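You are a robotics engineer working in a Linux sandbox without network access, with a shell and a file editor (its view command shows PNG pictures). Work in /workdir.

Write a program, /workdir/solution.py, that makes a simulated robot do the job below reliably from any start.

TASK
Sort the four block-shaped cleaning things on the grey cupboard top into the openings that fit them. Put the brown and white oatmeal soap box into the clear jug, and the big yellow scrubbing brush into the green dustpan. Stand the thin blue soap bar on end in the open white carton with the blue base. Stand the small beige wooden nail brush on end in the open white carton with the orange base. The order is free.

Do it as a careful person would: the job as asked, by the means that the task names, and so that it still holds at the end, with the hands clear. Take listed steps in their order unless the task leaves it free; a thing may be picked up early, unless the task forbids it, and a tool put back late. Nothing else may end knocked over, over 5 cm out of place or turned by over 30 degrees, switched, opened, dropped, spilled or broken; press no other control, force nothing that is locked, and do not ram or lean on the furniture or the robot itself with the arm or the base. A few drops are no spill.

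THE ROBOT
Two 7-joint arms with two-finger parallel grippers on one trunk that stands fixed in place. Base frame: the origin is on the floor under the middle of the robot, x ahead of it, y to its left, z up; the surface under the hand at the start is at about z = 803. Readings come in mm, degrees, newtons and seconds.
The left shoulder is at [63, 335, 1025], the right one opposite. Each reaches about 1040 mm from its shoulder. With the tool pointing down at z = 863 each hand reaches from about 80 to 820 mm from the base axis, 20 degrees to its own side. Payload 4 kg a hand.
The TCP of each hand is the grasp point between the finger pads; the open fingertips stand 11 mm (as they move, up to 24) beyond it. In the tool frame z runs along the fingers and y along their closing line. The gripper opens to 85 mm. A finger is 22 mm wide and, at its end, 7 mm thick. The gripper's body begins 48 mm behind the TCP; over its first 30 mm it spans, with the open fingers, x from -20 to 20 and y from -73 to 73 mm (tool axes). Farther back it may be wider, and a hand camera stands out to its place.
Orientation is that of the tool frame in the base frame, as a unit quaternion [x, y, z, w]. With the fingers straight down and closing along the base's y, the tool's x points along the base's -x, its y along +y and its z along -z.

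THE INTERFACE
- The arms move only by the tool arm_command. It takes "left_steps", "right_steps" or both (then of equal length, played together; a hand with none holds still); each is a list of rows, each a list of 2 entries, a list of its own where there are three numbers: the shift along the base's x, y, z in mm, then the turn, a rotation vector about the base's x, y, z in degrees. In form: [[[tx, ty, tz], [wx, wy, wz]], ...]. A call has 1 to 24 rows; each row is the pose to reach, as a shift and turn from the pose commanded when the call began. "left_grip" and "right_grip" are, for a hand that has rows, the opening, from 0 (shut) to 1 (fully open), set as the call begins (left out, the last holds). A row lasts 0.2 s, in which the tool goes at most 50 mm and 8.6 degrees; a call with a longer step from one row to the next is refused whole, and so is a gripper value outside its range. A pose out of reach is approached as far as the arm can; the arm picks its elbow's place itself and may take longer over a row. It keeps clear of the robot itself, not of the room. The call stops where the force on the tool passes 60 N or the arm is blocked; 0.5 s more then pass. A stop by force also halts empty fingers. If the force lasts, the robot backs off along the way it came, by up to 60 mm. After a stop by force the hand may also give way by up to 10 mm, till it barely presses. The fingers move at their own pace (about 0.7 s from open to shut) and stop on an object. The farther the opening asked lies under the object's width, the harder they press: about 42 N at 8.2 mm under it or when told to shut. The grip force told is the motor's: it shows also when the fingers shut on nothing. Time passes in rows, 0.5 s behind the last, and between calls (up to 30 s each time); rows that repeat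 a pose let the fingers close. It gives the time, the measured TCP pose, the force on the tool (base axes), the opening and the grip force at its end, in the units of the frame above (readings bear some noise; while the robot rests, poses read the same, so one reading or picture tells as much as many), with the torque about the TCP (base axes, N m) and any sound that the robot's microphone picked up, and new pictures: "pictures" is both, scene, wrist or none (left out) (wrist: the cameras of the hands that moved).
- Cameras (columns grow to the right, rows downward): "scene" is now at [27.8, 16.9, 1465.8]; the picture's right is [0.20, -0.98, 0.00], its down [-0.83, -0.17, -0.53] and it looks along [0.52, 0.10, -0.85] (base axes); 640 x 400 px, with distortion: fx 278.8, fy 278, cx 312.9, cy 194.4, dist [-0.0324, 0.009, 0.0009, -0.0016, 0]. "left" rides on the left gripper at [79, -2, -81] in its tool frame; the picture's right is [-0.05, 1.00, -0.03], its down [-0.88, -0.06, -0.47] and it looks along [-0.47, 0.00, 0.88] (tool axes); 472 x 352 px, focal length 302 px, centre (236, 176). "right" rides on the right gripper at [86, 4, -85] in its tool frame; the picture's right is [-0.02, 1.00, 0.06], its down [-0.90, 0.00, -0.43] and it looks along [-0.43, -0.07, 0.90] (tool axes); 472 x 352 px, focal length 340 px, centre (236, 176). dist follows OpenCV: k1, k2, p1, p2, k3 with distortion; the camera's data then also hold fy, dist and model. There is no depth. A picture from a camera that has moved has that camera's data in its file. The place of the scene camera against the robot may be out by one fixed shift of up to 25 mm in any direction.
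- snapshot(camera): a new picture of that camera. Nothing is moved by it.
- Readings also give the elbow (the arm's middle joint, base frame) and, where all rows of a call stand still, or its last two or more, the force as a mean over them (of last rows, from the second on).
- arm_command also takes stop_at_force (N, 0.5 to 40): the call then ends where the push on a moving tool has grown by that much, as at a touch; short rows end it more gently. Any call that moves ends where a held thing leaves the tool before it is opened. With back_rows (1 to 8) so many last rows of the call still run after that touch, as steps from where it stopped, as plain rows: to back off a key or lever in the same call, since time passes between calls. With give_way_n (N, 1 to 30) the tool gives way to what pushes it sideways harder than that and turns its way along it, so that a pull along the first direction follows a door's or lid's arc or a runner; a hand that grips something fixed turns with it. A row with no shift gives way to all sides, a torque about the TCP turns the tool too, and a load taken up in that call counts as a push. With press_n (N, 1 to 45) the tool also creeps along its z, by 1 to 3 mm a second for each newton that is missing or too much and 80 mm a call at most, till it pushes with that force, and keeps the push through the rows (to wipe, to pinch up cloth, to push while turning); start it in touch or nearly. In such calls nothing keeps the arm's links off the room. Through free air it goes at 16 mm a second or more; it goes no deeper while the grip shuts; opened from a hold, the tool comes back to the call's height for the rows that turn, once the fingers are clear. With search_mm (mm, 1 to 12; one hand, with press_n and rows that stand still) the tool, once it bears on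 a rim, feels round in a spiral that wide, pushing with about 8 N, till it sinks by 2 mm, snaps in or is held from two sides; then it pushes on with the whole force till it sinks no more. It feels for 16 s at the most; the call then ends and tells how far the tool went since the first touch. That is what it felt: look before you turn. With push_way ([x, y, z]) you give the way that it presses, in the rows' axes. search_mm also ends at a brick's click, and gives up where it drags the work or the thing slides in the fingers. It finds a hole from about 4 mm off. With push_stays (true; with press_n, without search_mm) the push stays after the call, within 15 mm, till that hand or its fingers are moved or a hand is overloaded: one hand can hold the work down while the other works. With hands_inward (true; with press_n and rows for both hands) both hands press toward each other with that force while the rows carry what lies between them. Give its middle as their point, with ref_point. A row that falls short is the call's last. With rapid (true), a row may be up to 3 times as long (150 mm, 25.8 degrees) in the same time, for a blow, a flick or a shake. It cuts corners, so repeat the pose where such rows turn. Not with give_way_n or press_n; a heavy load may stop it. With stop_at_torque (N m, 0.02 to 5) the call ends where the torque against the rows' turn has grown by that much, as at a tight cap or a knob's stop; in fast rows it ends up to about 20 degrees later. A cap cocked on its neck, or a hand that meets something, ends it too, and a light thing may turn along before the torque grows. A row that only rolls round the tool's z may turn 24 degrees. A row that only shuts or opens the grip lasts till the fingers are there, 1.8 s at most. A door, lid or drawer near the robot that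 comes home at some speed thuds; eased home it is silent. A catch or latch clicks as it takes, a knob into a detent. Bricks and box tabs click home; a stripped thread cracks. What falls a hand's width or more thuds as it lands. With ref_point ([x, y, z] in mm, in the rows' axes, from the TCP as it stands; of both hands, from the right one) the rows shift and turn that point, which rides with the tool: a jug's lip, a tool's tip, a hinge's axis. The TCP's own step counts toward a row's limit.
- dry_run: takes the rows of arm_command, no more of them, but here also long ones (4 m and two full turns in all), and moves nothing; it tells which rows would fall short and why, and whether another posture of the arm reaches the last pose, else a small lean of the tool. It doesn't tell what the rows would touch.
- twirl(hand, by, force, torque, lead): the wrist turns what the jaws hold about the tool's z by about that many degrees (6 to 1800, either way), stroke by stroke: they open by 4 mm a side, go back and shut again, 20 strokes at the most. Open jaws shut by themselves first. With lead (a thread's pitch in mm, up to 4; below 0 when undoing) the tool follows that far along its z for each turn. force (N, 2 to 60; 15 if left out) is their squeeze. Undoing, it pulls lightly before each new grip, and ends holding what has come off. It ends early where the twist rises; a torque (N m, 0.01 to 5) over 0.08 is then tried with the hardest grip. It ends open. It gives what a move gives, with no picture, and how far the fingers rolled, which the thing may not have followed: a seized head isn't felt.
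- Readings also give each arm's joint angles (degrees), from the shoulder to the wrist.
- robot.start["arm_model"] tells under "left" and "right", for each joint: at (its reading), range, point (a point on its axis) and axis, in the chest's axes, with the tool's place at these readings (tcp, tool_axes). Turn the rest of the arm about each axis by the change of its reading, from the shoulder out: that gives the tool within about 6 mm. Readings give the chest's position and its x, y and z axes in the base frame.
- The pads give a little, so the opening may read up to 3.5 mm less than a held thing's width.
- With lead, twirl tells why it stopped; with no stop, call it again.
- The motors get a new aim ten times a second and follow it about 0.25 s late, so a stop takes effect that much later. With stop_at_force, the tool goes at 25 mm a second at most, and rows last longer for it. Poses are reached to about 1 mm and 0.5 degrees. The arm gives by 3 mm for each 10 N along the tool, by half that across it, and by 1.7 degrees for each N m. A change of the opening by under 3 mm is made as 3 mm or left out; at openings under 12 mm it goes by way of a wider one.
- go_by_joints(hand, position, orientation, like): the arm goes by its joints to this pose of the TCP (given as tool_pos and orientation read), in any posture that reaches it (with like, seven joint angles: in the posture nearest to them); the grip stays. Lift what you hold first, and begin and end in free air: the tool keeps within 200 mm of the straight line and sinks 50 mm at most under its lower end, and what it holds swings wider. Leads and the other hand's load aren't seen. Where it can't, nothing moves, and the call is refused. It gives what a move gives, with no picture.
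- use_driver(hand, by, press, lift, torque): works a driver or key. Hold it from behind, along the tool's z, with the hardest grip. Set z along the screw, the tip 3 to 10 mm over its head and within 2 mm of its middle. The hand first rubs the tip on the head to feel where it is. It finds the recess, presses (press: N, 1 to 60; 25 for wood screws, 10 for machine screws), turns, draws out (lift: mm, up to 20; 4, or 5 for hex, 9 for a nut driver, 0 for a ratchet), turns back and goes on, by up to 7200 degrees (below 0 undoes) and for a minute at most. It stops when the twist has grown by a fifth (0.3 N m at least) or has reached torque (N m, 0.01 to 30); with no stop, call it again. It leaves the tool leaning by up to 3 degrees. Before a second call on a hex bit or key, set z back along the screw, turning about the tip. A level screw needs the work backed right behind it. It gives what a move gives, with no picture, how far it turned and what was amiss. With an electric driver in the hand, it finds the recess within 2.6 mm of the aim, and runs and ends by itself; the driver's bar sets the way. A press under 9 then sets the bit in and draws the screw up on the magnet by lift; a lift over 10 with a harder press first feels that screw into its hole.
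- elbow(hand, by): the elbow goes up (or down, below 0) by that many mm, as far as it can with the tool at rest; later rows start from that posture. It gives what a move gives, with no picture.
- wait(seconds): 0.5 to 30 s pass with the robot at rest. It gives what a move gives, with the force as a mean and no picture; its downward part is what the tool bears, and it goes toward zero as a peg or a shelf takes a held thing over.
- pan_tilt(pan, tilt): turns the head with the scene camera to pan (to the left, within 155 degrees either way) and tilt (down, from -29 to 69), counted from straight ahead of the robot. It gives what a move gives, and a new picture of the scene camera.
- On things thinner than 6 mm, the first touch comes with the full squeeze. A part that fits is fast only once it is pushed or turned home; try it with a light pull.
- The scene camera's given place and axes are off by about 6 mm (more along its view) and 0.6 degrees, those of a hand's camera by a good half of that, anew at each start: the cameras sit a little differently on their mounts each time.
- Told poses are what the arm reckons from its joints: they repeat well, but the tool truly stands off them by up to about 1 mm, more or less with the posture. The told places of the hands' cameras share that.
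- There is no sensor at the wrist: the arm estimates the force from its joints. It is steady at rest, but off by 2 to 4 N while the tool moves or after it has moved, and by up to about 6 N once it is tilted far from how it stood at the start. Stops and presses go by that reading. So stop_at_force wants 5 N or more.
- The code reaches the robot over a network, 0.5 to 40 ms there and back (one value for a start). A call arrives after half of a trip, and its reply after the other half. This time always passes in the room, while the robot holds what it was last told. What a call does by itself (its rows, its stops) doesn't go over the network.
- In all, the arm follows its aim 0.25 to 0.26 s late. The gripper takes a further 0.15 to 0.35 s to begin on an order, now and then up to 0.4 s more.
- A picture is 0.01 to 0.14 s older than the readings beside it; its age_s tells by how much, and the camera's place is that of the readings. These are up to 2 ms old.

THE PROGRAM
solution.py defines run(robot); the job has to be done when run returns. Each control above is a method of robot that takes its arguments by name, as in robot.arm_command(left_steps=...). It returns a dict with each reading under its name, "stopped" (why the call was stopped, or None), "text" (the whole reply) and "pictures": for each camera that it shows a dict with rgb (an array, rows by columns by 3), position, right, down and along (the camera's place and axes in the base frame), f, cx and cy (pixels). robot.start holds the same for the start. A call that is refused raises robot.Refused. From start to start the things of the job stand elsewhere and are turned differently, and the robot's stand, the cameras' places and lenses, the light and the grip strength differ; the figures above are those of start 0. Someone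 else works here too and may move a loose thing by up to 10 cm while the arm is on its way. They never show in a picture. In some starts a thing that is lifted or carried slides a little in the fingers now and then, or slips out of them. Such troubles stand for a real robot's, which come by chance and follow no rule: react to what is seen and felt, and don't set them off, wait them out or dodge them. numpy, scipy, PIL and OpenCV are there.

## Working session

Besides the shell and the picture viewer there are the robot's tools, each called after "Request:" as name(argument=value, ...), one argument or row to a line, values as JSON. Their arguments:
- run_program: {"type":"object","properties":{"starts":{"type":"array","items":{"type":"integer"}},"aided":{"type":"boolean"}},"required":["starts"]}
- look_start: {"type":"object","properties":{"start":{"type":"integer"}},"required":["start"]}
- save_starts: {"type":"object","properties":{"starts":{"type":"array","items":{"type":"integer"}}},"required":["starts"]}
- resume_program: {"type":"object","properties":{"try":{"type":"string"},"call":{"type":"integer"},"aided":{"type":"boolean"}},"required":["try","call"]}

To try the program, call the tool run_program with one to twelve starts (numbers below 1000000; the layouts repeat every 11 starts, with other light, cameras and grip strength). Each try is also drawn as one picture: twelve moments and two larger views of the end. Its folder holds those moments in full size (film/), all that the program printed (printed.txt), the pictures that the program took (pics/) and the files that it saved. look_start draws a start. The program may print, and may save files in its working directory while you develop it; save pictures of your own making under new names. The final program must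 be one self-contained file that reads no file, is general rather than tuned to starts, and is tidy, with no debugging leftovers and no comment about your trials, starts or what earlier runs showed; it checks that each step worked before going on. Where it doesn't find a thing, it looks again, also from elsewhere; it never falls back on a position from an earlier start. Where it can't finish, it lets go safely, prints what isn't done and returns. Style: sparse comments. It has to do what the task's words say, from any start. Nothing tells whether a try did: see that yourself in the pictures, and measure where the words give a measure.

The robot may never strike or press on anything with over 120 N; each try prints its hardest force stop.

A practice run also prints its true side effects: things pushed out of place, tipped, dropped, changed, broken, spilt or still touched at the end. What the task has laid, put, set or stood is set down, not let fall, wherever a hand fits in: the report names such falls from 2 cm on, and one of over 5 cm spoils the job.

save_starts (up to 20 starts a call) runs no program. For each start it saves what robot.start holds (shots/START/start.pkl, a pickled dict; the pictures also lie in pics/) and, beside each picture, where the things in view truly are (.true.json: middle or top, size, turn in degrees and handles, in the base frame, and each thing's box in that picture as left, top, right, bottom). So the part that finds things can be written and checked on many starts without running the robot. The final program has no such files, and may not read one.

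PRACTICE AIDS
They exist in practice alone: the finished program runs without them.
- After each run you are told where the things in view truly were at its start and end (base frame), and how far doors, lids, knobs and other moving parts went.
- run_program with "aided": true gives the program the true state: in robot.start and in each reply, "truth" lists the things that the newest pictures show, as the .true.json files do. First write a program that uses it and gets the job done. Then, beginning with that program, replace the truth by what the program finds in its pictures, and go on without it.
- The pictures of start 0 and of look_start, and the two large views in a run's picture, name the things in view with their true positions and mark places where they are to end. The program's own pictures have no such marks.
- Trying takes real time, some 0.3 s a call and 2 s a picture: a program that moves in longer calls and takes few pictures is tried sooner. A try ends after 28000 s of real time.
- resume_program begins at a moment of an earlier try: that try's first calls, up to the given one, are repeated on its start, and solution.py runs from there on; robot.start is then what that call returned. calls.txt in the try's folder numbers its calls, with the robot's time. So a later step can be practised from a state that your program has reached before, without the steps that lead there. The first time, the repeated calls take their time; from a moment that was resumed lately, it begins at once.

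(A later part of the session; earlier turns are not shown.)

```bash
cd /workdir && cat src/d_find.py src/e_arm.py
```

```text
# ---------------------------------------------------------------- finding things

# Freedom of a fit: shifts along and turns about three axes, and scale.
ON_TOP = (30, 30, 0, 0, 0, 20, 0)
SIZED = (30, 30, 0, 0, 0, 20, 0.02)
NUDGED = (1.5, 1.5, 0.5, 0, 0, 1.5, 0)
IN_GRIP = (8, 0.5, 8, 1, 10, 1, 0)
LOOSE = (20, 20, 20, 15, 15, 15, 0)
# Share of a thing's outline that has to lie on clear edges.
SEEN, SURE = 0.3, 0.5


def along_line(view, thing, line, spacing):
    """Evenly spread points of a polyline, their pixels, and the normals to its right in the world."""
    pixels = view.project(thing.world(line))
    steps = np.diff(pixels, axis=0)
    lengths = np.linalg.norm(steps, axis=1) + 1e-9
    ends = np.cumsum(lengths)
    count = int(np.clip(ends[-1] / spacing, 8, 160))
    run = (np.arange(count) + 0.5) * ends[-1] / count
    index = np.searchsorted(ends, run)
    points = line[index + 1] - np.diff(line, axis=0)[index] * ((ends[index] - run) / lengths[index])[:, None]
    return points, view.project(thing.world(points)), (steps / lengths[:, None])[index, ::-1] * (-1, 1)


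def outline(view, thing, free):
    """The visible edges of a thing: (cue, model points, pixels, outward normals)."""
    solids = [(cue, points) for cue, points in thing.shape.solids if cue]
    hulls, lines = [], []
    for cue, points in solids:
        pixels = view.project(thing.world(points))
        order = closed(cv2.convexHull(pixels.astype(np.float32), clockwise=True, returnPoints=False)[:, 0])
        hulls.append(pixels[order])
        lines.append((cue, points[order]))
    eye = apply(inverse(thing.pose), view.eye)
    lines += [(cue, line) for cue, line, side in thing.shape.lines if unit(eye - line[0]) @ side > 0.25]
    for k, (cue, line) in enumerate(lines):
        points, pixels, normals = along_line(view, thing, line, 3.0)
        seen = sample(free, pixels) > 0
        for hull in hulls[:k] + hulls[k + 1:] if k < len(hulls) else ():
            outward = unit(np.diff(hull, axis=0))[:, ::-1] * (-1, 1)
            seen &= (pixels @ outward.T - np.sum(hull[1:] * outward, 1)).max(1) > 0.5
        if seen.any():
            yield cue, points[seen], pixels[seen], normals[seen]


def edge_offsets(view, cue, pixels, normals, reach):
    """For each point, how far out along its normal the edge lies, and how clear it is (0 to 1)."""
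    steps = np.arange(-reach - 3, reach + 4.0)
    spots = pixels[:, None] + normals[:, None] * steps[:, None]
    aside = normals[:, None, ::-1] * (1, -1)
    image = view.map(cue if cue in HUES else "colour" if cue == "plain" else "grey")
    profile = sample(image, np.array([spots - aside, spots + aside])).mean(0)
    drop = profile[:, 1:-3] - profile[:, 3:-1]
    crest = profile[:, 2:-2] - (profile[:, :-4] + profile[:, 4:]) / 2
    if cue == "plain":
        response = np.linalg.norm(drop, axis=2) / 0.07
    elif cue == "rim":
        response = np.maximum(crest, -0.5 * crest) / 0.02 - np.abs(drop) / 0.06
    else:
        response = {"crack": -crest, "hole": -0.5 * drop}.get(cue, drop) / 0.045
    before, middle, after = response[:, :-2], response[:, 1:-1], response[:, 2:]
    peaks = np.where((middle >= before) & (middle > after), np.maximum(middle, 0), 0)
    best = np.arange(len(pixels)), np.argmax(peaks / (peaks + 1.5) * (1 - 0.5 * (steps[3:-3] / reach) ** 2), 1)
    fine = (before - after)[best] / np.minimum(2 * (before - 2 * middle + after)[best], -1e-6)
    return steps[3:-3][best[1]] + np.clip(fine, -0.5, 0.5), peaks[best] ** 2 / (1 + peaks[best] ** 2)


def unhidden(view, thing, others):
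    """Mask of the pixels where neither the robot nor another thing stands before this one."""
    front = []
    for other in others:
        offset = other.position - thing.position
        if other.shape.hides and (offset[2] > 70 or (view.eye - thing.position)[:2] @ offset[:2] > 0):
            front += other.solids()
    return view.map("free") & (1 - view.cover(front, 2)) if front else view.map("free")


def fit(thing, views, others=(), freedom=ON_TOP, axes=np.eye(4), reaches=(9, 6, 4, 3, 2)):
    """A copy of the thing, moved within its freedom until its edges meet those in the views."""
    thing = thing.moved(thing.pose)
    masks = [unhidden(view, thing, others) for view in views]
    freedom, total = np.array(freedom, float), np.zeros(7)
    for reach in reaches:
        rows, offsets, weights = [], [], []
        for view, mask in zip(views, masks):
            for cue, points, pixels, normals in outline(view, thing, mask):
                offset, clarity = edge_offsets(view, cue, pixels, normals, reach)
                spots = thing.world(points)
                arms = spots - thing.position
                slope = np.sum((view.project(spots + 0.1 * np.eye(3)[:, None]) - pixels) * normals, 2).T * 10
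                rows.append(np.c_[slope @ axes[:3, :3], np.radians(np.cross(arms, slope)) @ axes[:3, :3],
                                  np.sum(slope * arms, 1)] * freedom)
                offsets.append(offset)
                weights.append(clarity)
        if not rows:
            thing.score = thing.support = 0.0
            break
        rows, offsets, clarity = np.concatenate(rows), np.concatenate(offsets), np.concatenate(weights)
        step = np.zeros(7)
        for _ in range(4):
            weights = 0.2 * clarity / (1 + ((offsets - rows @ step) / (0.4 * reach)) ** 2)
            step = np.linalg.solve(rows.T * weights @ rows + np.eye(7), rows.T @ (weights * offsets) - total)
        total += step
        change = step * freedom
        thing.pose = placed(turn(*axes[:3, :3] @ change[3:6]) @ thing.pose, thing.position + axes[:3, :3] @ change[:3])
        thing.scale *= 1 + change[6]
        thing.support = len(offsets)
        thing.score = np.sum(clarity * np.exp(-((offsets - rows @ step) / 1.5) ** 2)) / (len(offsets) + 4 * len(views))
    return thing


def plan_marks(shape, rest):
    """Level outlines (cue, polyline) by which a shape lying this way is known from above."""
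    lines = [(cue, apply(rest, line)) for cue, line, side in shape.lines if rest[2, :3] @ side > 0.9]
    cue, points = shape.solids[0]
    if cue in HUES or shape is SHAPES[SOAP]:
        points = apply(rest, points)
        rim = closed(points[ConvexHull(points[:, :2]).vertices])
        rim[:, 2] = 15 if shape is SHAPES[PAN] else points[:, 2].max() - 2
        lines.append((cue, rim))
    return lines


def proposals(shape, rest, views, level, others, count, cell=3.0):
    """Likely poses of a shape on the level plane, by matching its marks against all views at once."""
    xs, ys = np.arange(-300, 300, cell), np.arange(-540, 540, cell)
    yaws = np.arange(-16, 16.1, 1.0) if shape is CUPBOARD else np.arange(0, shape.period, 10.0)
    masks = [view.map("free") & (1 - view.cover([p for o in others if o.shape.hides for p in o.solids()], 2))
             for view in views]
    scores = np.zeros((len(yaws), len(xs), len(ys)), np.float32)
    for cue, line in plan_marks(shape, rest):
        plane = apply(level, grid(xs, ys, [line[:, 2].mean()])).reshape(len(xs), len(ys), 3)
        sums, seen = 0, 0
        for view, mask in zip(views, masks):
            pixels = view.project(plane)
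            free = cv2.erode(sample(mask, pixels), np.ones((3, 3), np.uint8)).astype(np.float32)
            colour = sample(cv2.GaussianBlur(view.map("colour"), (0, 0), 0.8), pixels)
            dx, dy = np.gradient(colour, axis=(0, 1))
            power = np.sum(dx * dx + dy * dy, 2) + 1e-3
            paint = np.minimum(sample(view.map(cue), pixels) / 0.25, 1) if cue in HUES else \
                -2.5 * colour.mean(2) + 1.4 if cue == "hole" else 0 * free
            sums = sums + free * np.array([np.sum(dx * dx - dy * dy, 2) / power, np.sum(2 * dx * dy, 2) / power, paint])
            seen = seen + free
        evidence = [cv2.GaussianBlur(layer / (seen + 0.7), (0, 0), 0.8) for layer in sums]
        half = int(np.linalg.norm(line[:, :2], axis=1).max() / cell) + 5
        for k, yaw in enumerate(yaws):
            corners = apply(turn(z=yaw), line)[:, 1::-1] / cell + half
            stencils = np.zeros((3, 2 * half + 1, 2 * half + 1), np.float32)
            for a, b in zip(corners[:-1], corners[1:]):
                angle = 2 * np.arctan2(b[0] - a[0], b[1] - a[1])
                for stencil, value in zip(stencils, (-np.cos(angle), -np.sin(angle))):
                    cv2.line(stencil, np.round(a).astype(int), np.round(b).astype(int), value)
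            stencils[:2] /= np.hypot(stencils[0], stencils[1]).sum()
            inside = cv2.fillPoly(stencils[2].copy(), [np.round(corners).astype(np.int32)], 1.0)
            around = cv2.dilate(inside, np.ones((5, 5), np.uint8)) - inside
            stencils[2] = inside / inside.sum() - around / around.sum()
            for layer, stencil in zip(evidence, stencils):
                if layer.any():
                    scores[k] += cv2.filter2D(layer, -1, stencil, borderType=cv2.BORDER_CONSTANT)
    best, which = scores.max(0), scores.argmax(0)
    best[(np.abs(xs)[:, None] > 225) | (np.abs(ys) > 420)] = -9
    i, j = np.nonzero(best == ndimage.maximum_filter(best, 11))
    return [level @ shift(xs[i[k]], ys[j[k]]) @ turn(z=yaws[which[i[k], j[k]]]) @ rest
            for k in np.argsort(-best[i, j])[:count]]


def resting(shape, rest, scale=1.0):
    """The rest pose raised until the shape's lowest point is at z = 0."""
    return shift(z=-apply(rest, shape.corners * scale)[:, 2].min()) @ rest


def best_of(things):
    return max(things, key=lambda thing: thing.score)


def find_cupboard(views, guess, rises):
    freedom = (30, 30, 15 * (len(views) > 1), 0, 0, 5, 0)
    rough = best_of(fit(Thing(CUPBOARD, pose), views, (), freedom) for z in rises
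                    for pose in proposals(CUPBOARD, np.eye(4), views, guess @ shift(z=z), (), 1))
    return best_of(fit(rough.moved(rough.pose @ shift(x)), views, (), freedom) for x in (-18, 0, 18))


def base_colour(carton, views, others):
    """Which carton this is, by the colour printed low on its sides; None if that does not show."""
    shares = []
    for yaw in (0, 90):
        sums, count = np.zeros(2), 0
        for view, side in itertools.product(views, (-1, 1)):
            face = carton.pose @ turn(z=yaw) @ shift(30 * side)
            if side * unit(view.eye - face[:3, 3]) @ face[:3, 0] > 0.12:
                pixels = view.project(apply(face, grid([0], np.arange(-24, 25, 6), np.arange(5, 36, 6))))
                pixels = pixels[sample(unhidden(view, carton, others), pixels) > 0]
                sums += [np.sum(sample(view.map(hue), pixels) > 0.3) for hue in ("blue", "warm")]
                count += len(pixels)
        shares.append(sums / (count + 20))
    return (BLUE, ORANGE)[np.max(shares, 0).argmax()] if np.max(shares) > 0.06 else None


def find(name, views, top, others):
    """The best sighting of a thing anywhere on the cupboard, however it lies."""
    shape, sightings = SHAPES[name], []
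    for rest in shape.rests:
        for pose in proposals(shape, resting(shape, rest), views, top, others, 4):
            thing = fit(Thing(shape, pose), views, others)
            if shape is CARTON:
                thing = best_of(fit(thing.moved(thing.pose @ turn(z=yaw)), views, others, reaches=(5, 3, 2, 2))
                                for yaw in (0, 90, 180, 270)) if base_colour(thing, views, others) == name else Thing(shape, pose)
            sightings.append(thing)
        if best_of(sightings).score > SURE:
            break
    thing = best_of(sightings)
    for freedom in (SIZED, LOOSE) if name in GOALS else (SIZED,):
        freer = fit(thing, views, others, freedom, reaches=(6, 4, 3, 2, 2))
        if freer.score > 1.15 * thing.score > 0:
            thing = freer
    return thing


# ---------------------------------------------------------------- the robot

def fingertip(width):
    """How far the fingertips stand beyond the TCP at this opening."""
    return np.sqrt(57.1 ** 2 - (width / 2 - 5.5) ** 2) - 33.0


def finger_blocks(width):
    """Corners of the convex parts of both fingers, in the tool frame."""
    y, z = width / 2, fingertip(width)
    out, back = min(68, 62.5 + 0.11 * width), -63 - 0.28 * width
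    sections = [(11, [(y, z), (y + 7, z), (y + 7, z - 38), (y, z - 38)]),
                (7.5, [(y + 7, z - 5), (y + 11.6, z - 7), (y + 15.7, z - 40), (y + 7, z - 40)]),
                (13.5, [(y + 2, z - 39), (y + 28, z - 45), (y + 31.5, z - 49), (out, back), (out, back - 6), (10, -88)]),
                (19.5, [(y + 2, z - 39), (y + 14, z - 39), (20, -80), (7, -80)])]
    return [np.array([(x, side * v, w) for x in (-half, half) for v, w in corners])
            for side in (-1, 1) for half, corners in sections]


@functools.lru_cache(maxsize=None)
def hand_shape(width):
    """Fingers, body, cameras and wrist."""
    rest = [np.r_[ring(46, 88, 20, -70), circle(44, -95, step=30), circle(44, -260, step=30)],
            grid((-59, -30), (-18, 18), (-132, -83)), grid((62, 108), (-16, 22), (-135, -76)),
            grid((0, 78), (-48, 48), (-168, -132)), np.r_[circle(70, -255, step=30), circle(70, -350, step=30)]]
    return Shape([(None, points) for points in finger_blocks(width) + rest])


def hand_at(pose, width):
    return Thing(hand_shape(int(round(np.clip(width, 0, OPEN)))), pose)


def span(load):
    """Width of a load between the pads. A load is a thing with its pose in the tool frame."""
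    return load.shape.handle[1, np.abs(load.pose[1, :3]).argmax()] * load.scale


def squared(load):
    """The load as the closing pads leave it: flat against them and midway between them."""
    axis = np.abs(load.pose[1, :3]).argmax()
    middle = load.world(load.shape.handle[0])
    square = turn(*swing(load.pose[:3, axis] * np.sign(load.pose[1, axis]), (0, 1, 0)))
    return load.moved(shift(middle[0], 0, middle[2]) @ square @ shift(*-middle) @ load.pose)


def clearance(points, obstacles):
    return min(obstacle.clearance(points) for obstacle in obstacles)


def tightness(room):
    """Cost of passing something this closely."""
    return np.inf if room < 1.5 else max(0, 16 - room) ** 2 / 25


class Arm:
    """One arm: its readings, its load, and where it can reach."""

    def __init__(self, hand, start, picture):
        self.hand, self.side = hand, SIDE[hand]
        self.load = self.load_view = None
        self.read(start)
        self.lens = inverse(self.pose) @ View(hand, picture, Mount(), ()).told
        model = {key: np.array(value) for key, value in start["arm_model"][hand].items()}
        self.shoulder = start["chest position"] + model["point"][1] @ start["chest axes"]
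        self.links = np.linalg.norm(np.diff([*model["point"][1::2], model["tcp"]], axis=0), axis=1)
        x, _, z = model["tool_axes"]
        self.no_roll = angle_about(z, model["axis"][5], x) - np.sign(model["axis"][6] @ z) * model["at"][6]
        self.parking = shift(300, 560 * self.side, 1180) @ downward(140 * self.side)

    def read(self, reply):
        self.pose = shift(*reply[self.hand + "_tool_pos"])
        self.pose[:3, :3] = Rotation.from_quat(reply[self.hand + "_orientation"]).as_matrix()
        self.width = reply[self.hand + "_grip_width"]
        self.elbow = np.array(reply[self.hand + "_elbow"])

    def is_at(self, pose, within=3):
        return max(gap(self.pose, pose)) < within

    def held(self):
        return self.load.moved(self.pose @ self.load.pose)

    def has_slid(self, view):
        """Whether the load's ends show elsewhere in this picture by the hand's camera than when it was measured."""
        def ends(view):
            load = self.load.moved(view.told @ inverse(self.lens) @ self.load.pose)
            for cue, _, pixels, normals in itertools.islice(outline(view, load, view.map("free")), 1):
                offsets, clarity = edge_offsets(view, cue, pixels, normals, 12)
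                return [np.median(np.r_[offsets[(side * normals[:, 1] > 0.8) & (clarity > 0.3)], 30]) for side in (-1, 1)]
            return 0

        return not self.load_view or np.abs(np.subtract(ends(view), ends(self.load_view))).max() > 5

    def solids(self):
        wrist = apply(self.pose, (0, 0, -self.links[2]))
        beads = np.r_[np.linspace(self.shoulder, self.elbow, 9), np.linspace(self.elbow, wrist, 7)]
        return hand_at(self.pose, self.width).solids() + [bead + 68 * BALL for bead in beads]

    def posture(self, pose):
        """With the elbow straight up: the degrees left to the nearest joint limit, and the elbow's height."""
        upper, fore, hand = self.links
        x, z = pose[:3, 0], pose[:3, 2]
        reach = pose[:3, 3] - hand * z - self.shoulder
        bend = np.arccos(np.clip((reach @ reach - upper ** 2 - fore ** 2) / (2 * upper * fore), -1, 1))
        hinge = unit((-reach[1], reach[0], 0))
        forearm = unit(reach * (fore + upper * np.cos(bend)) + np.cross(hinge, reach) * upper * np.sin(bend))
        wrist = swing(forearm, z)
        roll = (angle_about(z, unit(wrist), x) - self.no_roll + 180) % 360 - 180
        spare = min(np.degrees(bend) - 18, 142 - np.degrees(bend), 114 - np.linalg.norm(wrist),
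                    np.linalg.norm(wrist) - 8, 165 - abs(angle_about(forearm, hinge, unit(wrist))), 165 - abs(roll))
        return spare, (self.shoulder + reach - fore * forearm)[2]

    def strain(self, *poses):
        """Cost of coming near a joint limit at these poses."""
        spare = min(self.posture(pose)[0] for pose in poses)
        return np.inf if spare < 0 else max(0, 15 - spare) ** 2 / 75

    def vantage(self, orientation, target, distance):
        """The pose with this orientation from which the hand's camera looks at the target."""
        lens = placed(orientation, 0) @ self.lens
        return placed(orientation, target - apply(lens, unit((0, -0.15, 1)) * distance))


class Rig:
    """Moves the robot among what is known of its surroundings, and takes pictures."""

    DETOURS = ((0, 0, 0), (0, 0, 60), (-80, 0, 20), (0, 0, 140), (-90, 0, 100), (-170, 0, 60))

    def __init__(self, robot):
        self.robot = robot
        self.arms = [Arm(hand, robot.start, robot.start["pictures"].get(hand) or self.picture(hand)) for hand in SIDE]
        self.mounts = {camera: Mount() for camera in (*SIDE, "scene")}
        self.fixtures = [Thing(TRUNK, np.eye(4))]
        self.cupboard = None
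        self.things = {}
        self.unsure = True

    def other(self, arm):
        return self.arms[arm is self.arms[0]]

    def besides(self, *names):
        return [thing for name, thing in self.things.items() if name not in names]

    def surroundings(self):
        if not self.cupboard:
            return self.fixtures
        return self.fixtures + self.besides() + [self.cupboard] + [Thing(UNSEEN, self.cupboard.pose)] * self.unsure

    def call(self, control, **arguments):
        try:
            reply = getattr(self.robot, control)(**arguments)
        except self.robot.Refused as refusal:
            raise Trouble(f"{control} was refused: {refusal}") from refusal
        for arm in self.arms:
            arm.read(reply)
        for arm in self.arms:
            if arm.load and arm.width < span(arm.load) - 6:
                arm.load = None
                raise Trouble(f"the {arm.hand} hand has lost what it held")
        return reply

    def picture(self, camera):
        return self.robot.snapshot(camera=camera)["pictures"][camera]

    def look(self, *arms, scene=True):
        self.call("wait", seconds=0.5)
        hidden = {arm.hand: [apply(arm.pose, points) for points in finger_blocks(arm.width)] + self.other(arm).solids()
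                  for arm in arms}
        if scene:
            hidden["scene"] = self.arms[0].solids() + self.arms[1].solids()
        return [View(camera, self.picture(camera), self.mounts[camera], parts) for camera, parts in hidden.items()]

    def play(self, arm, path, **options):
        """Runs through the poses; tells whether that was stopped."""
        start = arm.pose
        for first in range(0, len(path), 23):
            poses = path[first:first + 23]
            rows = [[(pose[:3, 3] - start[:3, 3]).tolist(), rotvec(pose @ inverse(start)).tolist()] for pose in poses]
            if self.call("arm_command", **{arm.hand + "_steps": rows + rows[-1:]}, **options)["stopped"]:
                return True
            start = poses[-1]
            if not arm.is_at(start):
                break
        return False

    def grip(self, arm, width):
        self.call("arm_command", **{arm.hand + "_steps": [[[0, 0, 0], [0, 0, 0]]],
                                    arm.hand + "_grip": float(np.clip(width / OPEN, 0, 1))})

    def feel(self, arm, goal, force):
        """Goes straight and slowly until the tool touches something; returns the distance left."""
        self.play(arm, line(arm.pose, goal, 5), stop_at_force=force)
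        return gap(arm.pose, goal)[0]

    def withdraw(self, arm, way):
        self.play(arm, line(arm.pose, shift(*way) @ arm.pose, 12))

    def route(self, arm, goal):
        """A clear path to the goal, as pairs of a pose and whether it is close to something."""
        other = self.other(arm)
        obstacles = self.surroundings() + [hand_at(other.pose, other.width)] + ([other.held()] if other.load else [])
        skin = np.concatenate([part.skin for part in (hand_at(np.eye(4), arm.width), arm.load) if part])

        def rooms(pose):
            return np.array([obstacle.clearance(apply(pose, skin)) for obstacle in obstacles])

        ends = [(pose, rooms(pose)) for pose in (arm.pose, goal)]
        spare = min(-3, arm.posture(arm.pose)[0] - 3)
        for out, into in sorted(itertools.product(self.DETOURS, repeat=2), key=lambda pair: np.abs(pair).sum()):
            for long_way in (False, True):
                leave, enter = shift(*out) @ arm.pose, shift(*into) @ goal
                path = (line(arm.pose, leave) * any(out) + line(leave, enter, long_way=long_way)
                        + line(enter, goal) * any(into))
                if any(arm.posture(pose)[0] < spare for pose in path):
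                    continue
                close = []
                for pose in path:
                    room = rooms(pose)
                    wanted = np.min([there - 1 + 0.12 * sum(gap(pose, end)) for end, there in ends], 0)
                    if np.any(room < np.minimum(wanted, 22)):
                        break
                    close.append(room.min() < 12)
                else:
                    return list(zip(path, close))
        raise Trouble(f"the {arm.hand} hand finds no clear way")

    def travel(self, arm, goal, width=None):
        if width is not None and width < arm.width - 2:
            self.grip(arm, width)
        for _ in range(3):
            if arm.is_at(goal):
                break
            for close, steps in itertools.groupby(self.route(arm, goal), lambda step: step[1]):
                path = [pose for pose, _ in steps]
                if self.play(arm, path, **({"stop_at_force": 15} if close else {})):
                    raise Trouble(f"the {arm.hand} hand was stopped on its way")
                if not arm.is_at(path[-1]):
                    break
            droop = arm.posture(arm.pose)[1] - arm.elbow[2]
            if droop > (40 if arm.is_at(goal) else 8):
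                self.call("elbow", hand=arm.hand, by=float(droop))
        if not arm.is_at(goal):
            raise Trouble(f"the {arm.hand} hand does not get to its place")
        if width is not None and width > arm.width + 2:
            self.grip(arm, width)

    def park(self, arm):
        """Takes a hand out of the way; a load stays above the cupboard."""
        if arm.load:
            self.travel(arm, placed(arm.parking, self.cupboard.world((-50, 290 * arm.side, 310))))
        else:
            self.travel(arm, arm.parking, OPEN)
```

```bash
cd /workdir && cat src/f_watch.py src/g_plan.py
```

```text
# ---------------------------------------------------------------- keeping track

class Watcher(Rig):
    """Keeps the places of the things up to date."""

    # Pictures of a tour: the point looked at (cupboard frame, y to the hand's side), distance, yaw, tilt.
    TOUR = ((0, 130, 440, 25, -10), (0, 210, 420, 90, -15), (0, 10, 350, 130, 20),
            (-30, 160, 400, 180, 20), (-10, 70, 400, 260, -15))

    def __init__(self, robot):
        super().__init__(robot)
        self.calibrated = False
        self.done = set()

    def set_cupboard(self, cupboard):
        self.cupboard = cupboard
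        self.fixtures[1:] = [Thing(ROOM, cupboard.pose)]

    def face_cupboard(self):
        for pan in (5, -12, 22):
            self.call("pan_tilt", pan=pan, tilt=54)
            cupboard = find_cupboard(self.look(), shift(480, 0, 803), [0])
            if cupboard.score > SEEN:
                return self.set_cupboard(cupboard)
        raise Trouble("the cupboard is not in view")

    def peek(self, arm, options, scene=False):
        """Pictures from the cheapest of these poses that is safe; none if there is no such pose."""
        def risk(pose):
            parts = [hand_at(pose, OPEN)] + ([arm.load.moved(pose @ arm.load.pose)] if arm.load else [])
            room = clearance(np.concatenate([part.skin for part in parts]), self.surroundings())
            return arm.strain(pose) + tightness(room - (12 if self.calibrated else 24))

        choice = cheapest(options, risk)[1]
        if not choice:
            return []
        self.travel(arm, choice[0], None if arm.load else OPEN)
        return self.look(arm, scene=scene)

    def peek_into(self, arm, target):
        poses = [(abs(tilt - 18) / 4 + distance / 60, arm.vantage(downward(yaw, tilt), target, distance))
                 for yaw in range(0, 360, 30) for tilt in (18, 8, -4) for distance in (220, 280, 340)]
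        return self.peek(arm, [(cost + gap(arm.pose, pose)[1] / 90, pose) for cost, pose in poses], scene=True)

    def tour(self, outward, twist):
        views = self.look()
        for arm in self.arms:
            for x, y, distance, yaw, tilt in self.TOUR:
                target = self.cupboard.world((x, arm.side * (y + outward) - 40, 0))
                pose = arm.vantage(downward(arm.side * (yaw + twist), tilt), target, distance)
                inward = unit((arm.shoulder - target) * (1, 1, 0))
                views += self.peek(arm, [((pull + abs(rise)) / 30, shift(*inward * pull + UP * rise) @ pose)
                                         for pull in (0, 40, 80, 140) for rise in (0, -40, 40, 90)])
            self.park(arm)
        return views

    def survey(self, wanted):
        """Looks over the whole cupboard, from ever new sides while a wanted thing is missing."""
        self.unsure = True
        for arm in sorted(self.arms, key=lambda each: each.load is not None):
            self.park(arm)
        if not self.cupboard:
            self.face_cupboard()
        views = []
        for outward, twist in ((0, 0), (110, 30), (-70, -20)):
            views += self.tour(outward, twist)
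            if not self.calibrated:
                if not calibrate(views, self.cupboard.pose, self.mounts):
                    continue
                self.set_cupboard(find_cupboard(views, self.cupboard.pose, (-14, 0, 14)))
                self.calibrated = True
            self.take_stock(views)
            if all(name in self.things or name in self.done or self.in_hand(name) for name in wanted):
                break
        if not self.calibrated:
            raise Trouble("the cameras could not be calibrated")
        self.unsure = False

    def in_hand(self, name):
        return next((arm for arm in self.arms if arm.load and arm.load.shape is SHAPES[name]), None)

    def take_stock(self, views):
        sightings = {name: fit(thing, views, self.besides(name)) for name, thing in self.things.items()}
        self.things = {name: thing for name, thing in sightings.items()
                       if thing.score > SURE and thing.strays(self.things[name]) < 8}
        for name in SHAPES:
            if name not in self.things and not self.in_hand(name):
                thing = find(name, views, self.cupboard.pose, self.besides())
                if thing.score > (SURE if name in self.done else SEEN):
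                    self.things[name] = thing
        for name, goal in GOALS.items():
            if name in self.things and goal in self.things and not self.things[goal].contains(self.things[name]):
                self.done.discard(name)

    def recheck(self, views, name):
        """Updates a thing from close by, and makes sure that it and its neighbours are still in place."""
        held = [arm.held() for arm in self.arms if arm.load]
        sighting = fit(self.things[name], views, self.besides(name) + held)
        if sighting.score < SEEN or sighting.strays(self.things[name]) > 15:
            raise Trouble(f"the {name} does not show where it was")
        self.things[name] = sighting
        for other, thing in self.things.items():
            if other != name and other not in self.done and gap(thing.pose, sighting.pose)[0] < 260:
                seen = fit(thing, views, self.besides(other) + held, reaches=(5, 3, 2))
                if seen.support > 50 and (seen.score < 0.25 or gap(seen.pose, thing.pose)[0] > 10):
                    raise Trouble(f"the {other} does not show where it was")

    def measure(self, arm, views, starts=((0, 0, 0),)):
        """Finds how the load sits in the fingers; returns how far that is from what was thought."""
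        before, pads = arm.held(), arm.pose @ shift(z=12)
        sighting = best_of(fit(before.moved(pads @ shift(x, 0, z) @ turn(y=angle) @ inverse(pads) @ before.pose),
                               views, (), IN_GRIP, arm.pose, (14, 9, 6, 4, 3, 2)) for x, z, angle in starts)
        if sighting.score < SURE and len(starts) == 1:
            return self.measure(arm, views, grid((0, -10, 10), (0, 10), (0, -18, 18, -40, 40)))
        if sighting.score < 0.2:
            return np.inf
        arm.load = squared(sighting.moved(inverse(arm.pose) @ sighting.pose))
        return arm.held().strays(before)

    def meeting_place(self):
        """A point above the cupboard, between the arms and away from the openings."""
        spots = self.cupboard.world(grid(np.arange(-110, 11, 20), np.arange(-240, 241, 20), [215]))
        cost = np.linalg.norm((spots[:, :2] - (410, 0)) * (1, 0.5), axis=1)
        for name in {JUG, BLUE, ORANGE} & self.things.keys():
            cost += np.maximum(0, 130 - np.linalg.norm((spots - self.things[name].position)[:, :2], axis=1))
        return spots[cost.argmin()]

    def inspect(self, arm):
        """Shows the load's flat side to the other hand's camera and measures it."""
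        viewer, spot = self.other(arm), self.meeting_place()
        slanted = turn(x=-45 * arm.side) @ downward(180)
        self.travel(arm, placed(slanted, spot - apply(slanted, arm.load.position)))
        poses = [viewer.vantage(turn(x=45 * arm.side) @ downward(yaw * viewer.side), spot, 240) for yaw in (270, 225, 180)]
        views = self.peek(viewer, [(gap(viewer.pose, pose)[1] / 45, pose) for pose in poses])
        own = self.look(arm)
        moved = self.measure(arm, views + own) if views else np.inf
        if np.isinf(moved):
            raise Trouble("the load cannot be made out in the fingers")
        arm.load_view = own[0]
        return moved


# ---------------------------------------------------------------- planning

APPROACH = 165
HOVER = 166
END_DEPTH = {SOAP: 18, NAIL: 19, BAR: 17}
SET_DOWN_COST = 14


def grip_at(point, approach, closing, width, depth, lean):
    """Tool pose whose fingers enter a thing at this point and go this deep, leaning in the plane of the pads."""
    pose = shift(*point)
    pose[:3, :3] = np.transpose([np.cross(closing, approach), closing, approach])
    return pose @ turn(y=lean) @ shift(z=depth - fingertip(width))


def end_grips(name, thing):
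    length, _, thickness = thing.shape.handle[1] * thing.scale
    return [((lean / 22) ** 2, grip_at((-length / 2, 0, 0), (1, 0, 0), UP, thickness, END_DEPTH[name], lean))
            for lean in (0, -10, 10, -20, 20, -30, 30, -40, 40)]


def top_grips(thing):
    """Ways to take a lying thing from above: (cost, tool pose in its frame, opening)."""
    middle, size = thing.shape.handle * thing.scale
    up = thing.pose[2, :3]
    tall = np.abs(up).argmax()
    down = -np.sign(up[tall]) * np.eye(3)[tall]
    floor = (thing.shape.corners @ up).min() * thing.scale + 1.3
    depth = min(12, size[tall] / 2)
    for across, along in itertools.permutations({0, 1, 2} - {tall}):
        width = size[across]
        if width > 70:
            continue
        tips = grid((-11, 11), (-width / 2 - 7, width / 2 + 7), [fingertip(width)])
        offsets = [offset for offset in (0, -10, 10, -20, 20, -30, 30) if abs(offset) <= max(0, size[along] / 2 - 9)]
        for sense, offset, lean, roll in itertools.product((1, -1), offsets, range(-48, 49, 12), (0, -9, 9, -18, 18, -26, 26)):
            point = middle + down * (depth - size[tall] / 2) + offset * np.eye(3)[along]
            rolled = turn(*roll * np.eye(3)[along])[:3, :3]
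            grip = grip_at(point, rolled @ down, sense * rolled[:, across], width, 12, lean)
            lift = max(0, floor - (apply(grip, tips) @ up).min())
            grip = grip @ shift(z=-lift / max(0.3, -grip[:3, 2] @ up))
            bite = min((apply(grip, tips[side::2] * (1, width / (width + 14), 1)) - middle).dot(down).max() for side in (0, 1))
            if bite > min(0, 14 - size[tall] / 2):
                cost = (lean / 24) ** 2 + abs(roll) / 4 + (offset / 14) ** 2
                slant = 24 * np.tan(np.radians(abs(roll)))
                yield cost, grip, min(OPEN, width + slant + 18)
                yield cost + 1, grip, min(OPEN, width + slant + 9)


def passable(load, grip):
    """The like grips by which the other hand can take a load, those farthest from the holding hand first."""
    holder = hand_at(inverse(load.pose), span(load))
    width = span(load.moved(inverse(grip))) + 20
    choices = []
    for mirror in (np.eye(4), turn(x=180), turn(y=180), turn(z=180)):
        taker = hand_at(mirror @ grip, width)
        if taker.pose[:3, 2] @ holder.pose[:3, 2] < 0.2 and holder.clearance(swept(taker.skin, -30 * taker.pose[:3, 2])) > 4:
            choices.append(taker.pose)
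    return sorted(choices, key=lambda pose: -np.linalg.norm(apply(pose, (0, 0, -100)) - holder.world((50, 0, -100))))


class Planner(Watcher):
    """Chooses hands, grips and places by their cost: infinite for what cannot be done."""

    def lowering(self, arm, load, pose, name, goal):
        """Cost of lowering a load to this pose; the heights above it at which that begins and has to end."""
        tool, container = pose @ inverse(load.pose), self.things.get(goal)
        start = CARTON.high[2] + 24 if goal in (BLUE, ORANGE) else HOVER
        cost, end = arm.strain(tool, shift(z=start) @ tool), 0
        if np.isinf(cost):
            return cost, start, end
        hand, item = hand_at(tool, span(load) + 4).skin, load.moved(pose).skin
        if container:
            fingers = hand[hand[:, 2] < container.corners[:, 2].max() + 5]
            end = next((z + 2 for z in range(90, -1, -2) if container.clearance(fingers + UP * z, 3) < 1.5), 0)
            play = container.clearance(item + UP * 20)
            if play < 1.5 or end > (70 if container.shape is CARTON else 16):
                return np.inf, start, end
            cost += end / 12 + max(0, end - 44) / 2 + 0.7 * max(0, 6 - play)
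        way = swept(np.r_[hand, item] + UP * end, UP * (start - end))
        room = min(clearance(way, self.fixtures + self.besides(name, goal)), self.cupboard.clearance(hand + UP * 16))
        return cost + tightness(room), start, end

    def plan_stow(self, arm, load, name):
        """Cost and pose, in its container, for a load held like this."""
        goal = GOALS[name]
        container = self.things[goal]
        rest = min(load.shape.rests if goal == PAN else ON_END, key=lambda way: (way @ inverse(load.pose))[2, 2])
        if (rest @ inverse(load.pose))[2, 2] > -0.6:
            return np.inf, None
        rest = shift(z=container.shape.hollow.low[2]) @ resting(load.shape, rest, load.scale)
        if goal == PAN:
            options = [(abs(np.cos(np.radians(yaw))) + abs(x - 42) / 15 + abs(y) / 15, shift(x, y) @ turn(z=yaw) @ rest)
                       for yaw in range(0, 360, 15) for x in (20, 42, 62) for y in (0, -20, 20)]
        else:
            # Set across the carton's corners, the thin bar has no room to fall over.
            options = [(4 * np.cos(np.radians(2 * yaw)) ** 2 * (name == BAR), turn(z=yaw) @ rest)
                       for yaw in np.arange(0, 360, 22.5 if goal == JUG else 7.5)]
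        return cheapest(options, lambda spot: self.lowering(arm, load, container.pose @ spot, name, goal)[0])

    def plan_set_down(self, arm, name):
        """Pose on a free part of the cupboard that both hands reach."""
        load = arm.load
        rest = min(load.shape.rests, key=lambda way: (way @ inverse(load.pose))[2, 2])
        options = []
        for spot in self.cupboard.world(grid(np.arange(-140, 81, 20), np.arange(-320, 321, 20), [0])):
            room = min([thing.clearance([spot + 2 * UP, spot + 40 * UP], 110) for thing in self.besides(name)], default=110)
            if room > 35:
                cost = (110 - room) / 6 + np.linalg.norm(spot[:2] - (400, 0)) / 40
                options += [(cost, shift(*spot) @ turn(z=yaw) @ resting(load.shape, rest, load.scale))
                            for yaw in range(0, 360, 45)]
        return cheapest(options, lambda pose: self.lowering(arm, load, pose, name, None)[0]
                        + gap(arm.held().pose, pose)[1] / 180)

    def plan_end_grip(self, arm, name, thing):
        if name not in END_DEPTH:
            return np.inf, None
        return cheapest(end_grips(name, thing), lambda grip: self.plan_stow(arm, thing.moved(inverse(grip)), name)[0])

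    def plan_meeting(self, giver, grips):
        """Pose of the load, and the taker's grip, at which both hands are at ease."""
        taker, holding, spot = self.other(giver), inverse(giver.load.pose), self.meeting_place()
        options = []
        for rank, grip in enumerate(grips):
            aligned = turn(*swing(unit(grip[:3, 2] - holding[:3, 2]), (0, giver.side, 0)))
            for pitch, roll, rise in itertools.product(range(0, 360, 15), (0, -20, 20), (0, 40)):
                pose = shift(*spot + UP * rise) @ turn(x=roll) @ turn(y=pitch) @ aligned
                level = 2 + (pose @ grip)[2, 2] + (pose @ holding)[2, 2]
                options.append((rank // 2 + 2 * level + abs(roll) / 20 + rise / 30, pose, grip))

        def effort(pose, grip):
            stands = [(arm, pose @ tool @ shift(z=back)) for arm, tool in ((giver, holding), (taker, grip)) for back in (0, -100)]
            cost = sum(arm.strain(tool) for arm, tool in stands) / 2
            if np.isinf(cost):
                return cost
            points = np.concatenate([hand_at(tool, 60).skin for _, tool in stands])
            return cost + tightness(clearance(points, self.surroundings()) - 10)

        return cheapest(options, effort)[1]

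    def reaching(self, arm, name, grip, width):
        """Cost of reaching for a lying thing with this grip, and of lifting it out."""
        thing = self.things[name]
        hand = hand_at(thing.pose @ grip, width)
        back = -hand.pose[:3, 2]
        cost = arm.strain(hand.pose, hand.pose @ shift(z=-APPROACH))
        obstacles = self.fixtures + self.besides(name)
        if np.isinf(cost) or back[2] < 0.5 or clearance(hand.skin, obstacles + [thing]) < 1.5:
            return np.inf
        if clearance(swept(thing.skin + 5 * back, APPROACH * back), obstacles) < min(4, clearance(thing.skin, obstacles) - 1):
            return np.inf
        return cost + tightness(clearance(swept(hand.skin, APPROACH * back), obstacles))

    def plan_pick(self, name):
        """The arm, grip and opening from which the rest of the way is easiest."""
        thing = self.things[name]
        passes = {arm: self.plan_end_grip(self.other(arm), name, thing) for arm in self.arms}
        least = min(cost for cost, _ in passes.values()) if name in END_DEPTH else 0
        if np.isinf(least):
            raise Trouble(f"no hand can get it into the {GOALS[name]}")
        handicap = {arm: min(SET_DOWN_COST, cost - least) * (name in END_DEPTH) for arm, (cost, _) in passes.items()}

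        def effort(arm, grip, width):
            cost = self.reaching(arm, name, grip, width)
            if np.isinf(cost):
                return cost
            load, end_grip = squared(thing.moved(inverse(grip))), passes[arm][1]
            if end_grip and passable(load, end_grip[0]):
                return cost
            return cost + np.clip(self.plan_stow(arm, load, name)[0] - least, 0, SET_DOWN_COST) - handicap[arm]

        choice = cheapest([(cost + handicap[arm], arm, grip, width)
                           for cost, grip, width in top_grips(thing) for arm in self.arms], effort)[1]
        if not choice:
            raise Trouble("there is no room for the fingers around it")
        return choice
```

```bash
cd /workdir && cat src/h_job.py; cat dev/log.py; cat dev/ed.py; cat build.py
```

```text
# ---------------------------------------------------------------- the job

class Sorter(Planner):
    def close_on(self, arm, thing):
        """Shuts the fingers on a thing; returns it as a load, or None if they have not got it."""
        load = squared(thing.moved(inverse(arm.pose) @ thing.pose))
        self.grip(arm, span(load) - 10)
        arm.load_view = None
        return load if -5.5 < arm.width - span(load) < 6 else None

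    def pick(self, name):
        arm, grip, width = self.plan_pick(name)
        self.park(self.other(arm))
        above = self.things[name].pose @ grip @ shift(z=-APPROACH)
        self.travel(arm, above, width)
        try:
            for back in (60, 0):
                self.recheck(self.look(arm), name)
                if np.isinf(self.reaching(arm, name, grip, width - 2)):
                    raise Trouble("the way to it is no longer clear")
                short = self.feel(arm, self.things[name].pose @ grip @ shift(z=-back), 8)
                if short > 4:
                    raise Trouble(f"the hand stopped {short:.0f} mm short of it")
            arm.load = self.close_on(arm, self.things[name])
            if not arm.load:
                closed_at = arm.width
                self.grip(arm, width)
                raise Trouble(f"the fingers closed to {closed_at:.0f} mm, which is not its width")
            del self.things[name]
        finally:
            self.withdraw(arm, -above[:3, 2] * gap(arm.pose, above)[0])
        return arm

    def hand_over(self, giver, pose, grip):
        taker = self.other(giver)
        width = span(giver.load.moved(inverse(grip))) + 20
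        self.park(taker)
        self.travel(giver, pose @ inverse(giver.load.pose))
        self.travel(taker, pose @ grip @ shift(z=-100), width)
        if np.isinf(self.measure(giver, self.look(giver, taker))):
            raise Trouble("it cannot be made out in the fingers")
        if not any(np.allclose(grip, choice) for choice in passable(giver.load, grip)):
            return
        target = giver.held().pose @ grip
        self.travel(taker, target @ shift(z=-50))
        load = self.feel(taker, target, 8) < 4 and self.close_on(taker, giver.held())
        if not load:
            self.grip(taker, width)
            self.withdraw(taker, -100 * target[:3, 2])
            self.inspect(giver)
            return
        opening = span(giver.load) + 18
        taker.load, giver.load = load, None
        self.grip(giver, opening)
        self.withdraw(giver, -110 * giver.pose[:3, 2])
        self.inspect(taker)

    def lower(self, arm, name, goal, pose):
        """Lowers the load from above this pose and lets go; tells whether it got down."""
        cost, start, end = self.lowering(arm, arm.load, pose, name, goal)
        if np.isinf(cost):
            return False
        tool = pose @ inverse(arm.load.pose)
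        self.feel(arm, shift(z=start - 4) @ tool, 8)
        self.feel(arm, shift(z=end or -4) @ tool, 6)
        height = arm.pose[2, 3] - tool[2, 3]
        down = height < max(end + 5, 14) and np.linalg.norm((arm.pose - tool)[:2, 3]) < 4
        if down:
            thing, width, arm.load = arm.load.moved(pose), span(arm.load), None
            if goal not in (BLUE, ORANGE):
                self.things[name] = thing
            if goal:
                self.done.add(name)
            self.grip(arm, width + (4 if goal in (BLUE, JUG) else 12))
        self.withdraw(arm, UP * (start - height))
        return down

    def stow(self, arm, name, spot):
        goal = GOALS[name]
        self.park(self.other(arm))
        pose = self.things[goal].pose @ spot
        start = self.lowering(arm, arm.load, pose, name, goal)[1]
        self.travel(arm, shift(z=start) @ pose @ inverse(arm.load.pose))
        views = self.look(arm)
        if goal == PAN:
            self.measure(arm, views)
        elif arm.has_slid(views[0]):
            if self.inspect(arm) < 2.5:
                arm.load_view = views[0]
            return
        self.recheck(views, goal)
        if self.lower(arm, name, goal, self.things[goal].pose @ spot):
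            self.check_stowed(arm, name)
        else:
            self.inspect(arm)
            raise Trouble(f"it did not go into the {goal}")

    def check_stowed(self, arm, name):
        goal = GOALS[name]
        views = self.peek_into(arm, self.things.get(name, self.things[goal]).position * (1, 1, 0)
                               + UP * (self.cupboard.position[2] + 120))
        if views:
            self.recheck(views, goal)
            if name in self.things:
                self.recheck(views, name)

    def set_down(self, arm, name):
        self.park(self.other(arm))
        choice = self.plan_set_down(arm, name)[1]
        if not choice:
            raise Trouble("there is no free place to set it down")
        self.travel(arm, shift(z=HOVER) @ choice[0] @ inverse(arm.load.pose))
        if not self.lower(arm, name, None, choice[0]):
            raise Trouble("it could not be set down")

    def sort(self, name):
        for _ in range(7):
            missing = {name, GOALS[name]} - self.things.keys() - ({name} if self.in_hand(name) else set())
            if missing:
                raise Trouble(f"the {missing.pop()} is not to be seen")
            arm = self.in_hand(name) or self.pick(name)
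            spot = self.plan_stow(arm, arm.load, name)[1]
            if spot:
                self.stow(arm, name, *spot)
            else:
                grip = self.plan_end_grip(self.other(arm), name, arm.load)[1]
                meeting = grip and self.plan_meeting(arm, passable(arm.load, *grip))
                if meeting:
                    self.hand_over(arm, *meeting)
                else:
                    self.set_down(arm, name)
            if name in self.done:
                return
        raise Trouble("it keeps needing a new grip")

    def attempt(self, subject, step, *arguments):
        try:
            step(*arguments)
        except Trouble as trouble:
            print(f"{subject}: {trouble}")
            self.unsure = True

    def work(self):
        self.attempt("survey", self.survey, SHAPES)
        for _ in range(3):
            for name in GOALS:
                for _ in range(4):
                    if self.unsure:
                        self.attempt("survey", self.survey, (name, GOALS[name]))
                    if name not in self.done and not self.unsure:
                        self.attempt(name, self.sort, name)
                if self.in_hand(name):
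                    self.attempt(name, self.set_down, self.in_hand(name), name)
            self.attempt("survey", self.survey, GOALS.values())
            if len(self.done) == len(GOALS):
                break


def run(robot):
    sorter = Sorter(robot)
    sorter.work()
    for name, goal in GOALS.items():
        print(f"The {name} is in the {goal}." if name in sorter.done else f"NOT DONE: the {name} is not in the {goal}.")
import pickle, traceback, time
_run = run
def run(robot):
    f = open('log.txt', 'w'); shots = []; S = {'t': 0, 'truth': None, 'depth': 0, 'all': robot.start.get('truth')}
    np.set_printoptions(precision=1, suppress=True, linewidth=220)
    def L(*a): print(f"{S['t']:6.1f}", *a, file=f, flush=True)
    TN = {PAN: 'dustpan', JUG: 'measuring jug', BLUE: 'light bulb box', ORANGE: 'light bulb box'}
    def nm(th): return next((n for n, s in SHAPES.items() if s is th.shape), '?')
    def err(th, R=np.eye(3)):
        n = nm(th); c = th.world({JUG: (14, 0, 72.5), BLUE: (0, 0, 59), ORANGE: (0, 0, 59), PAN: (0, 0, 32)}.get(n, (0, 0, 0)))
        T = [t for v in shots[::-1] if v['t'] == shots[-1]['t'] for t in v['truth'] or [] if t['name'] == TN.get(n, n)]
        if not T: return ''
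        t = min(T, key=lambda t: np.linalg.norm(c - t['centre']))
        return f"err{(c - t['centre']) @ R} tilt {t['tilt']}/{np.degrees(np.arccos(np.clip(th.pose[2, 2], -1, 1))):.0f}"
    call = Rig.call
    def _call(s, control, **a):
        def spy(**k):
            r = getattr(robot, control)(**k); S['t'] = r['t']
            h = a.get('hand') or next((h for h in SIDE if h + '_steps' in a), None)
            if h: L('  .', control[:5], h[0], len(a.get(h + '_steps', [])), {k: round(v, 2) for k, v in a.items() if isinstance(v, (int, float))}, np.round(r[h + '_tool_pos']), 'w', r[h + '_grip_width'], 'F', np.round(r[h + '_contact_force']), 'q', np.round(r[h + '_joint angles']).astype(int), ('STOP ' + r['stopped']) if r['stopped'] else '', *[f'{k}={v}' for k, v in r.items() if not k.startswith(('left', 'right', 'chest', 'head')) and k not in ('t', 'text', 'pictures', 'stopped', 'truth')])
            return r
        class R: Refused = robot.Refused
        setattr(R, control, spy); s.robot = R
        try: return call(s, control, **a)
        finally: s.robot = robot
    Rig.call = _call
    def _picture(s, camera):
        r = robot.snapshot(camera=camera); p = dict(r['pictures'][camera])
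        shots.append(dict(p, cam=camera, truth=r.get('truth'), t=S['t'], tag=f"{camera} {S['t']}")); return p
    Rig.picture = _picture
    look = Rig.look
    def _look(s, *a, **k):
        V = look(s, *a, **k)
        for i, v in enumerate(V):
            v.n = len(shots) - len(V) + i
            shots[v.n].update(parts=[p.astype('f4') for p in v.robot_parts], things={n: (t.pose, t.scale) for n, t in s.things.items()}, held={nm(a.load): (a.held().pose, a.load.scale) for a in s.arms if a.load}, arms={a.hand: (a.pose, a.width) for a in s.arms})
        S['s'] = s
        return V
    Rig.look = _look
    def wrap(name, after=None):
        g = getattr(Sorter, name)
        def w(s, *a, **k):
            tag = ' '.join(x.hand if isinstance(x, Arm) else x if isinstance(x, str) else f'v{x[0].n}-{x[-1].n}' if isinstance(x, list) and x and isinstance(x[0], View) else '' for x in a)
            if not after: L(name, tag)
            try: r = g(s, *a, **k)
            except Trouble as e: L('TROUBLE in', name, tag, e); raise
            if after: L(name, tag, after(s, r, *a))
            return r
        setattr(Sorter, name, w)
    for n in ('pick', 'hand_over', 'stow', 'set_down', 'survey', 'inspect', 'lower'): wrap(n)
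    G = globals(); fit0 = fit; fits = []
    def _fit(th, *a, **k):
        r = fit0(th, *a, **k); fits.append((nm(r)[:6], r.score, r.support, r.strays(th))); return r
    G['fit'] = _fit
    rc = Sorter.recheck
    def _rc(s, views, name, *a, **k):
        fits.clear()
        try: return rc(s, views, name, *a, **k)
        finally: L('recheck', name, f'v{views[0].n}', err(s.things[name]) if name in s.things else '', ' | '.join(f'{n} {sc:.2f} n{su} d{d:.1f}' for n, sc, su, d in fits))
    Sorter.recheck = _rc
    wrap('measure', lambda s, r, arm, *a: f'moved {r:.1f} score {fit0(arm.held(), a[0], (), IN_GRIP, arm.pose, (2,)).score:.2f} at {arm.load.position} {err(arm.held(), arm.pose[:3, :3])}')
    wrap('take_stock', lambda s, r, *a: ' | '.join(f'{n[:6]} {t.score:.2f} {np.round(t.position)}' + (f' sc{t.scale:.2f}' if t.scale != 1 else '') + (f' tilt{np.degrees(np.arccos(t.pose[2, 2])):.0f}' if t.pose[2, 2] < .9999 else '') for n, t in s.things.items()))
    wrap('plan_pick', lambda s, r, n: f'{r[0].hand} lean/roll {np.degrees(np.arcsin((s.things[n].pose @ r[1])[2, :2]))} at {r[1][:3, 3]} w {r[2]:.0f} cost {s.reaching(r[0], n, *r[1:]):.1f}')
    def final(s, r, arm, n):
        T = [t for t in shots[-2]['truth'] or [] if t['name'] == n]; g = s.things[GOALS[n]]
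        return 'FINAL ' + (f"{g.local(T[0]['centre'])} tilt {T[0]['tilt']}" if T else '')
    wrap('check_stowed', final)
    try: _run(robot)
    except Exception: L(traceback.format_exc()); print(traceback.format_exc()[-600:])
    finally:
        s = S['s']; pickle.dump(shots, open('shots.pkl', 'wb')); pickle.dump(({c: m.__dict__ for c, m in s.mounts.items()}, s.cupboard and s.cupboard.pose), open('state.pkl', 'wb'))
def sub(f,a,b):
    f='/workdir/'+f;s=open(f).read();assert s.count(a)==1,(f,a,s.count(a));open(f,'w').write(s.replace(a,b))
def between(f,a,z,b):
    f='/workdir/'+f;s=open(f).read();assert s.count(a)==1,(f,a,s.count(a));i=s.index(a);j=s.index(z,i+1) if z else len(s);open(f,'w').write(s[:i]+b+s[j:])
import glob,sys
parts=[open(f).read().strip('\n') for f in sorted(glob.glob('/workdir/src/*.py'))]+[open('/workdir/dev/'+f+'.py').read().strip('\n') for f in sys.argv[1:]]
open('/workdir/solution.py','w').write('\n\n\n'.join(parts)+'\n')
```

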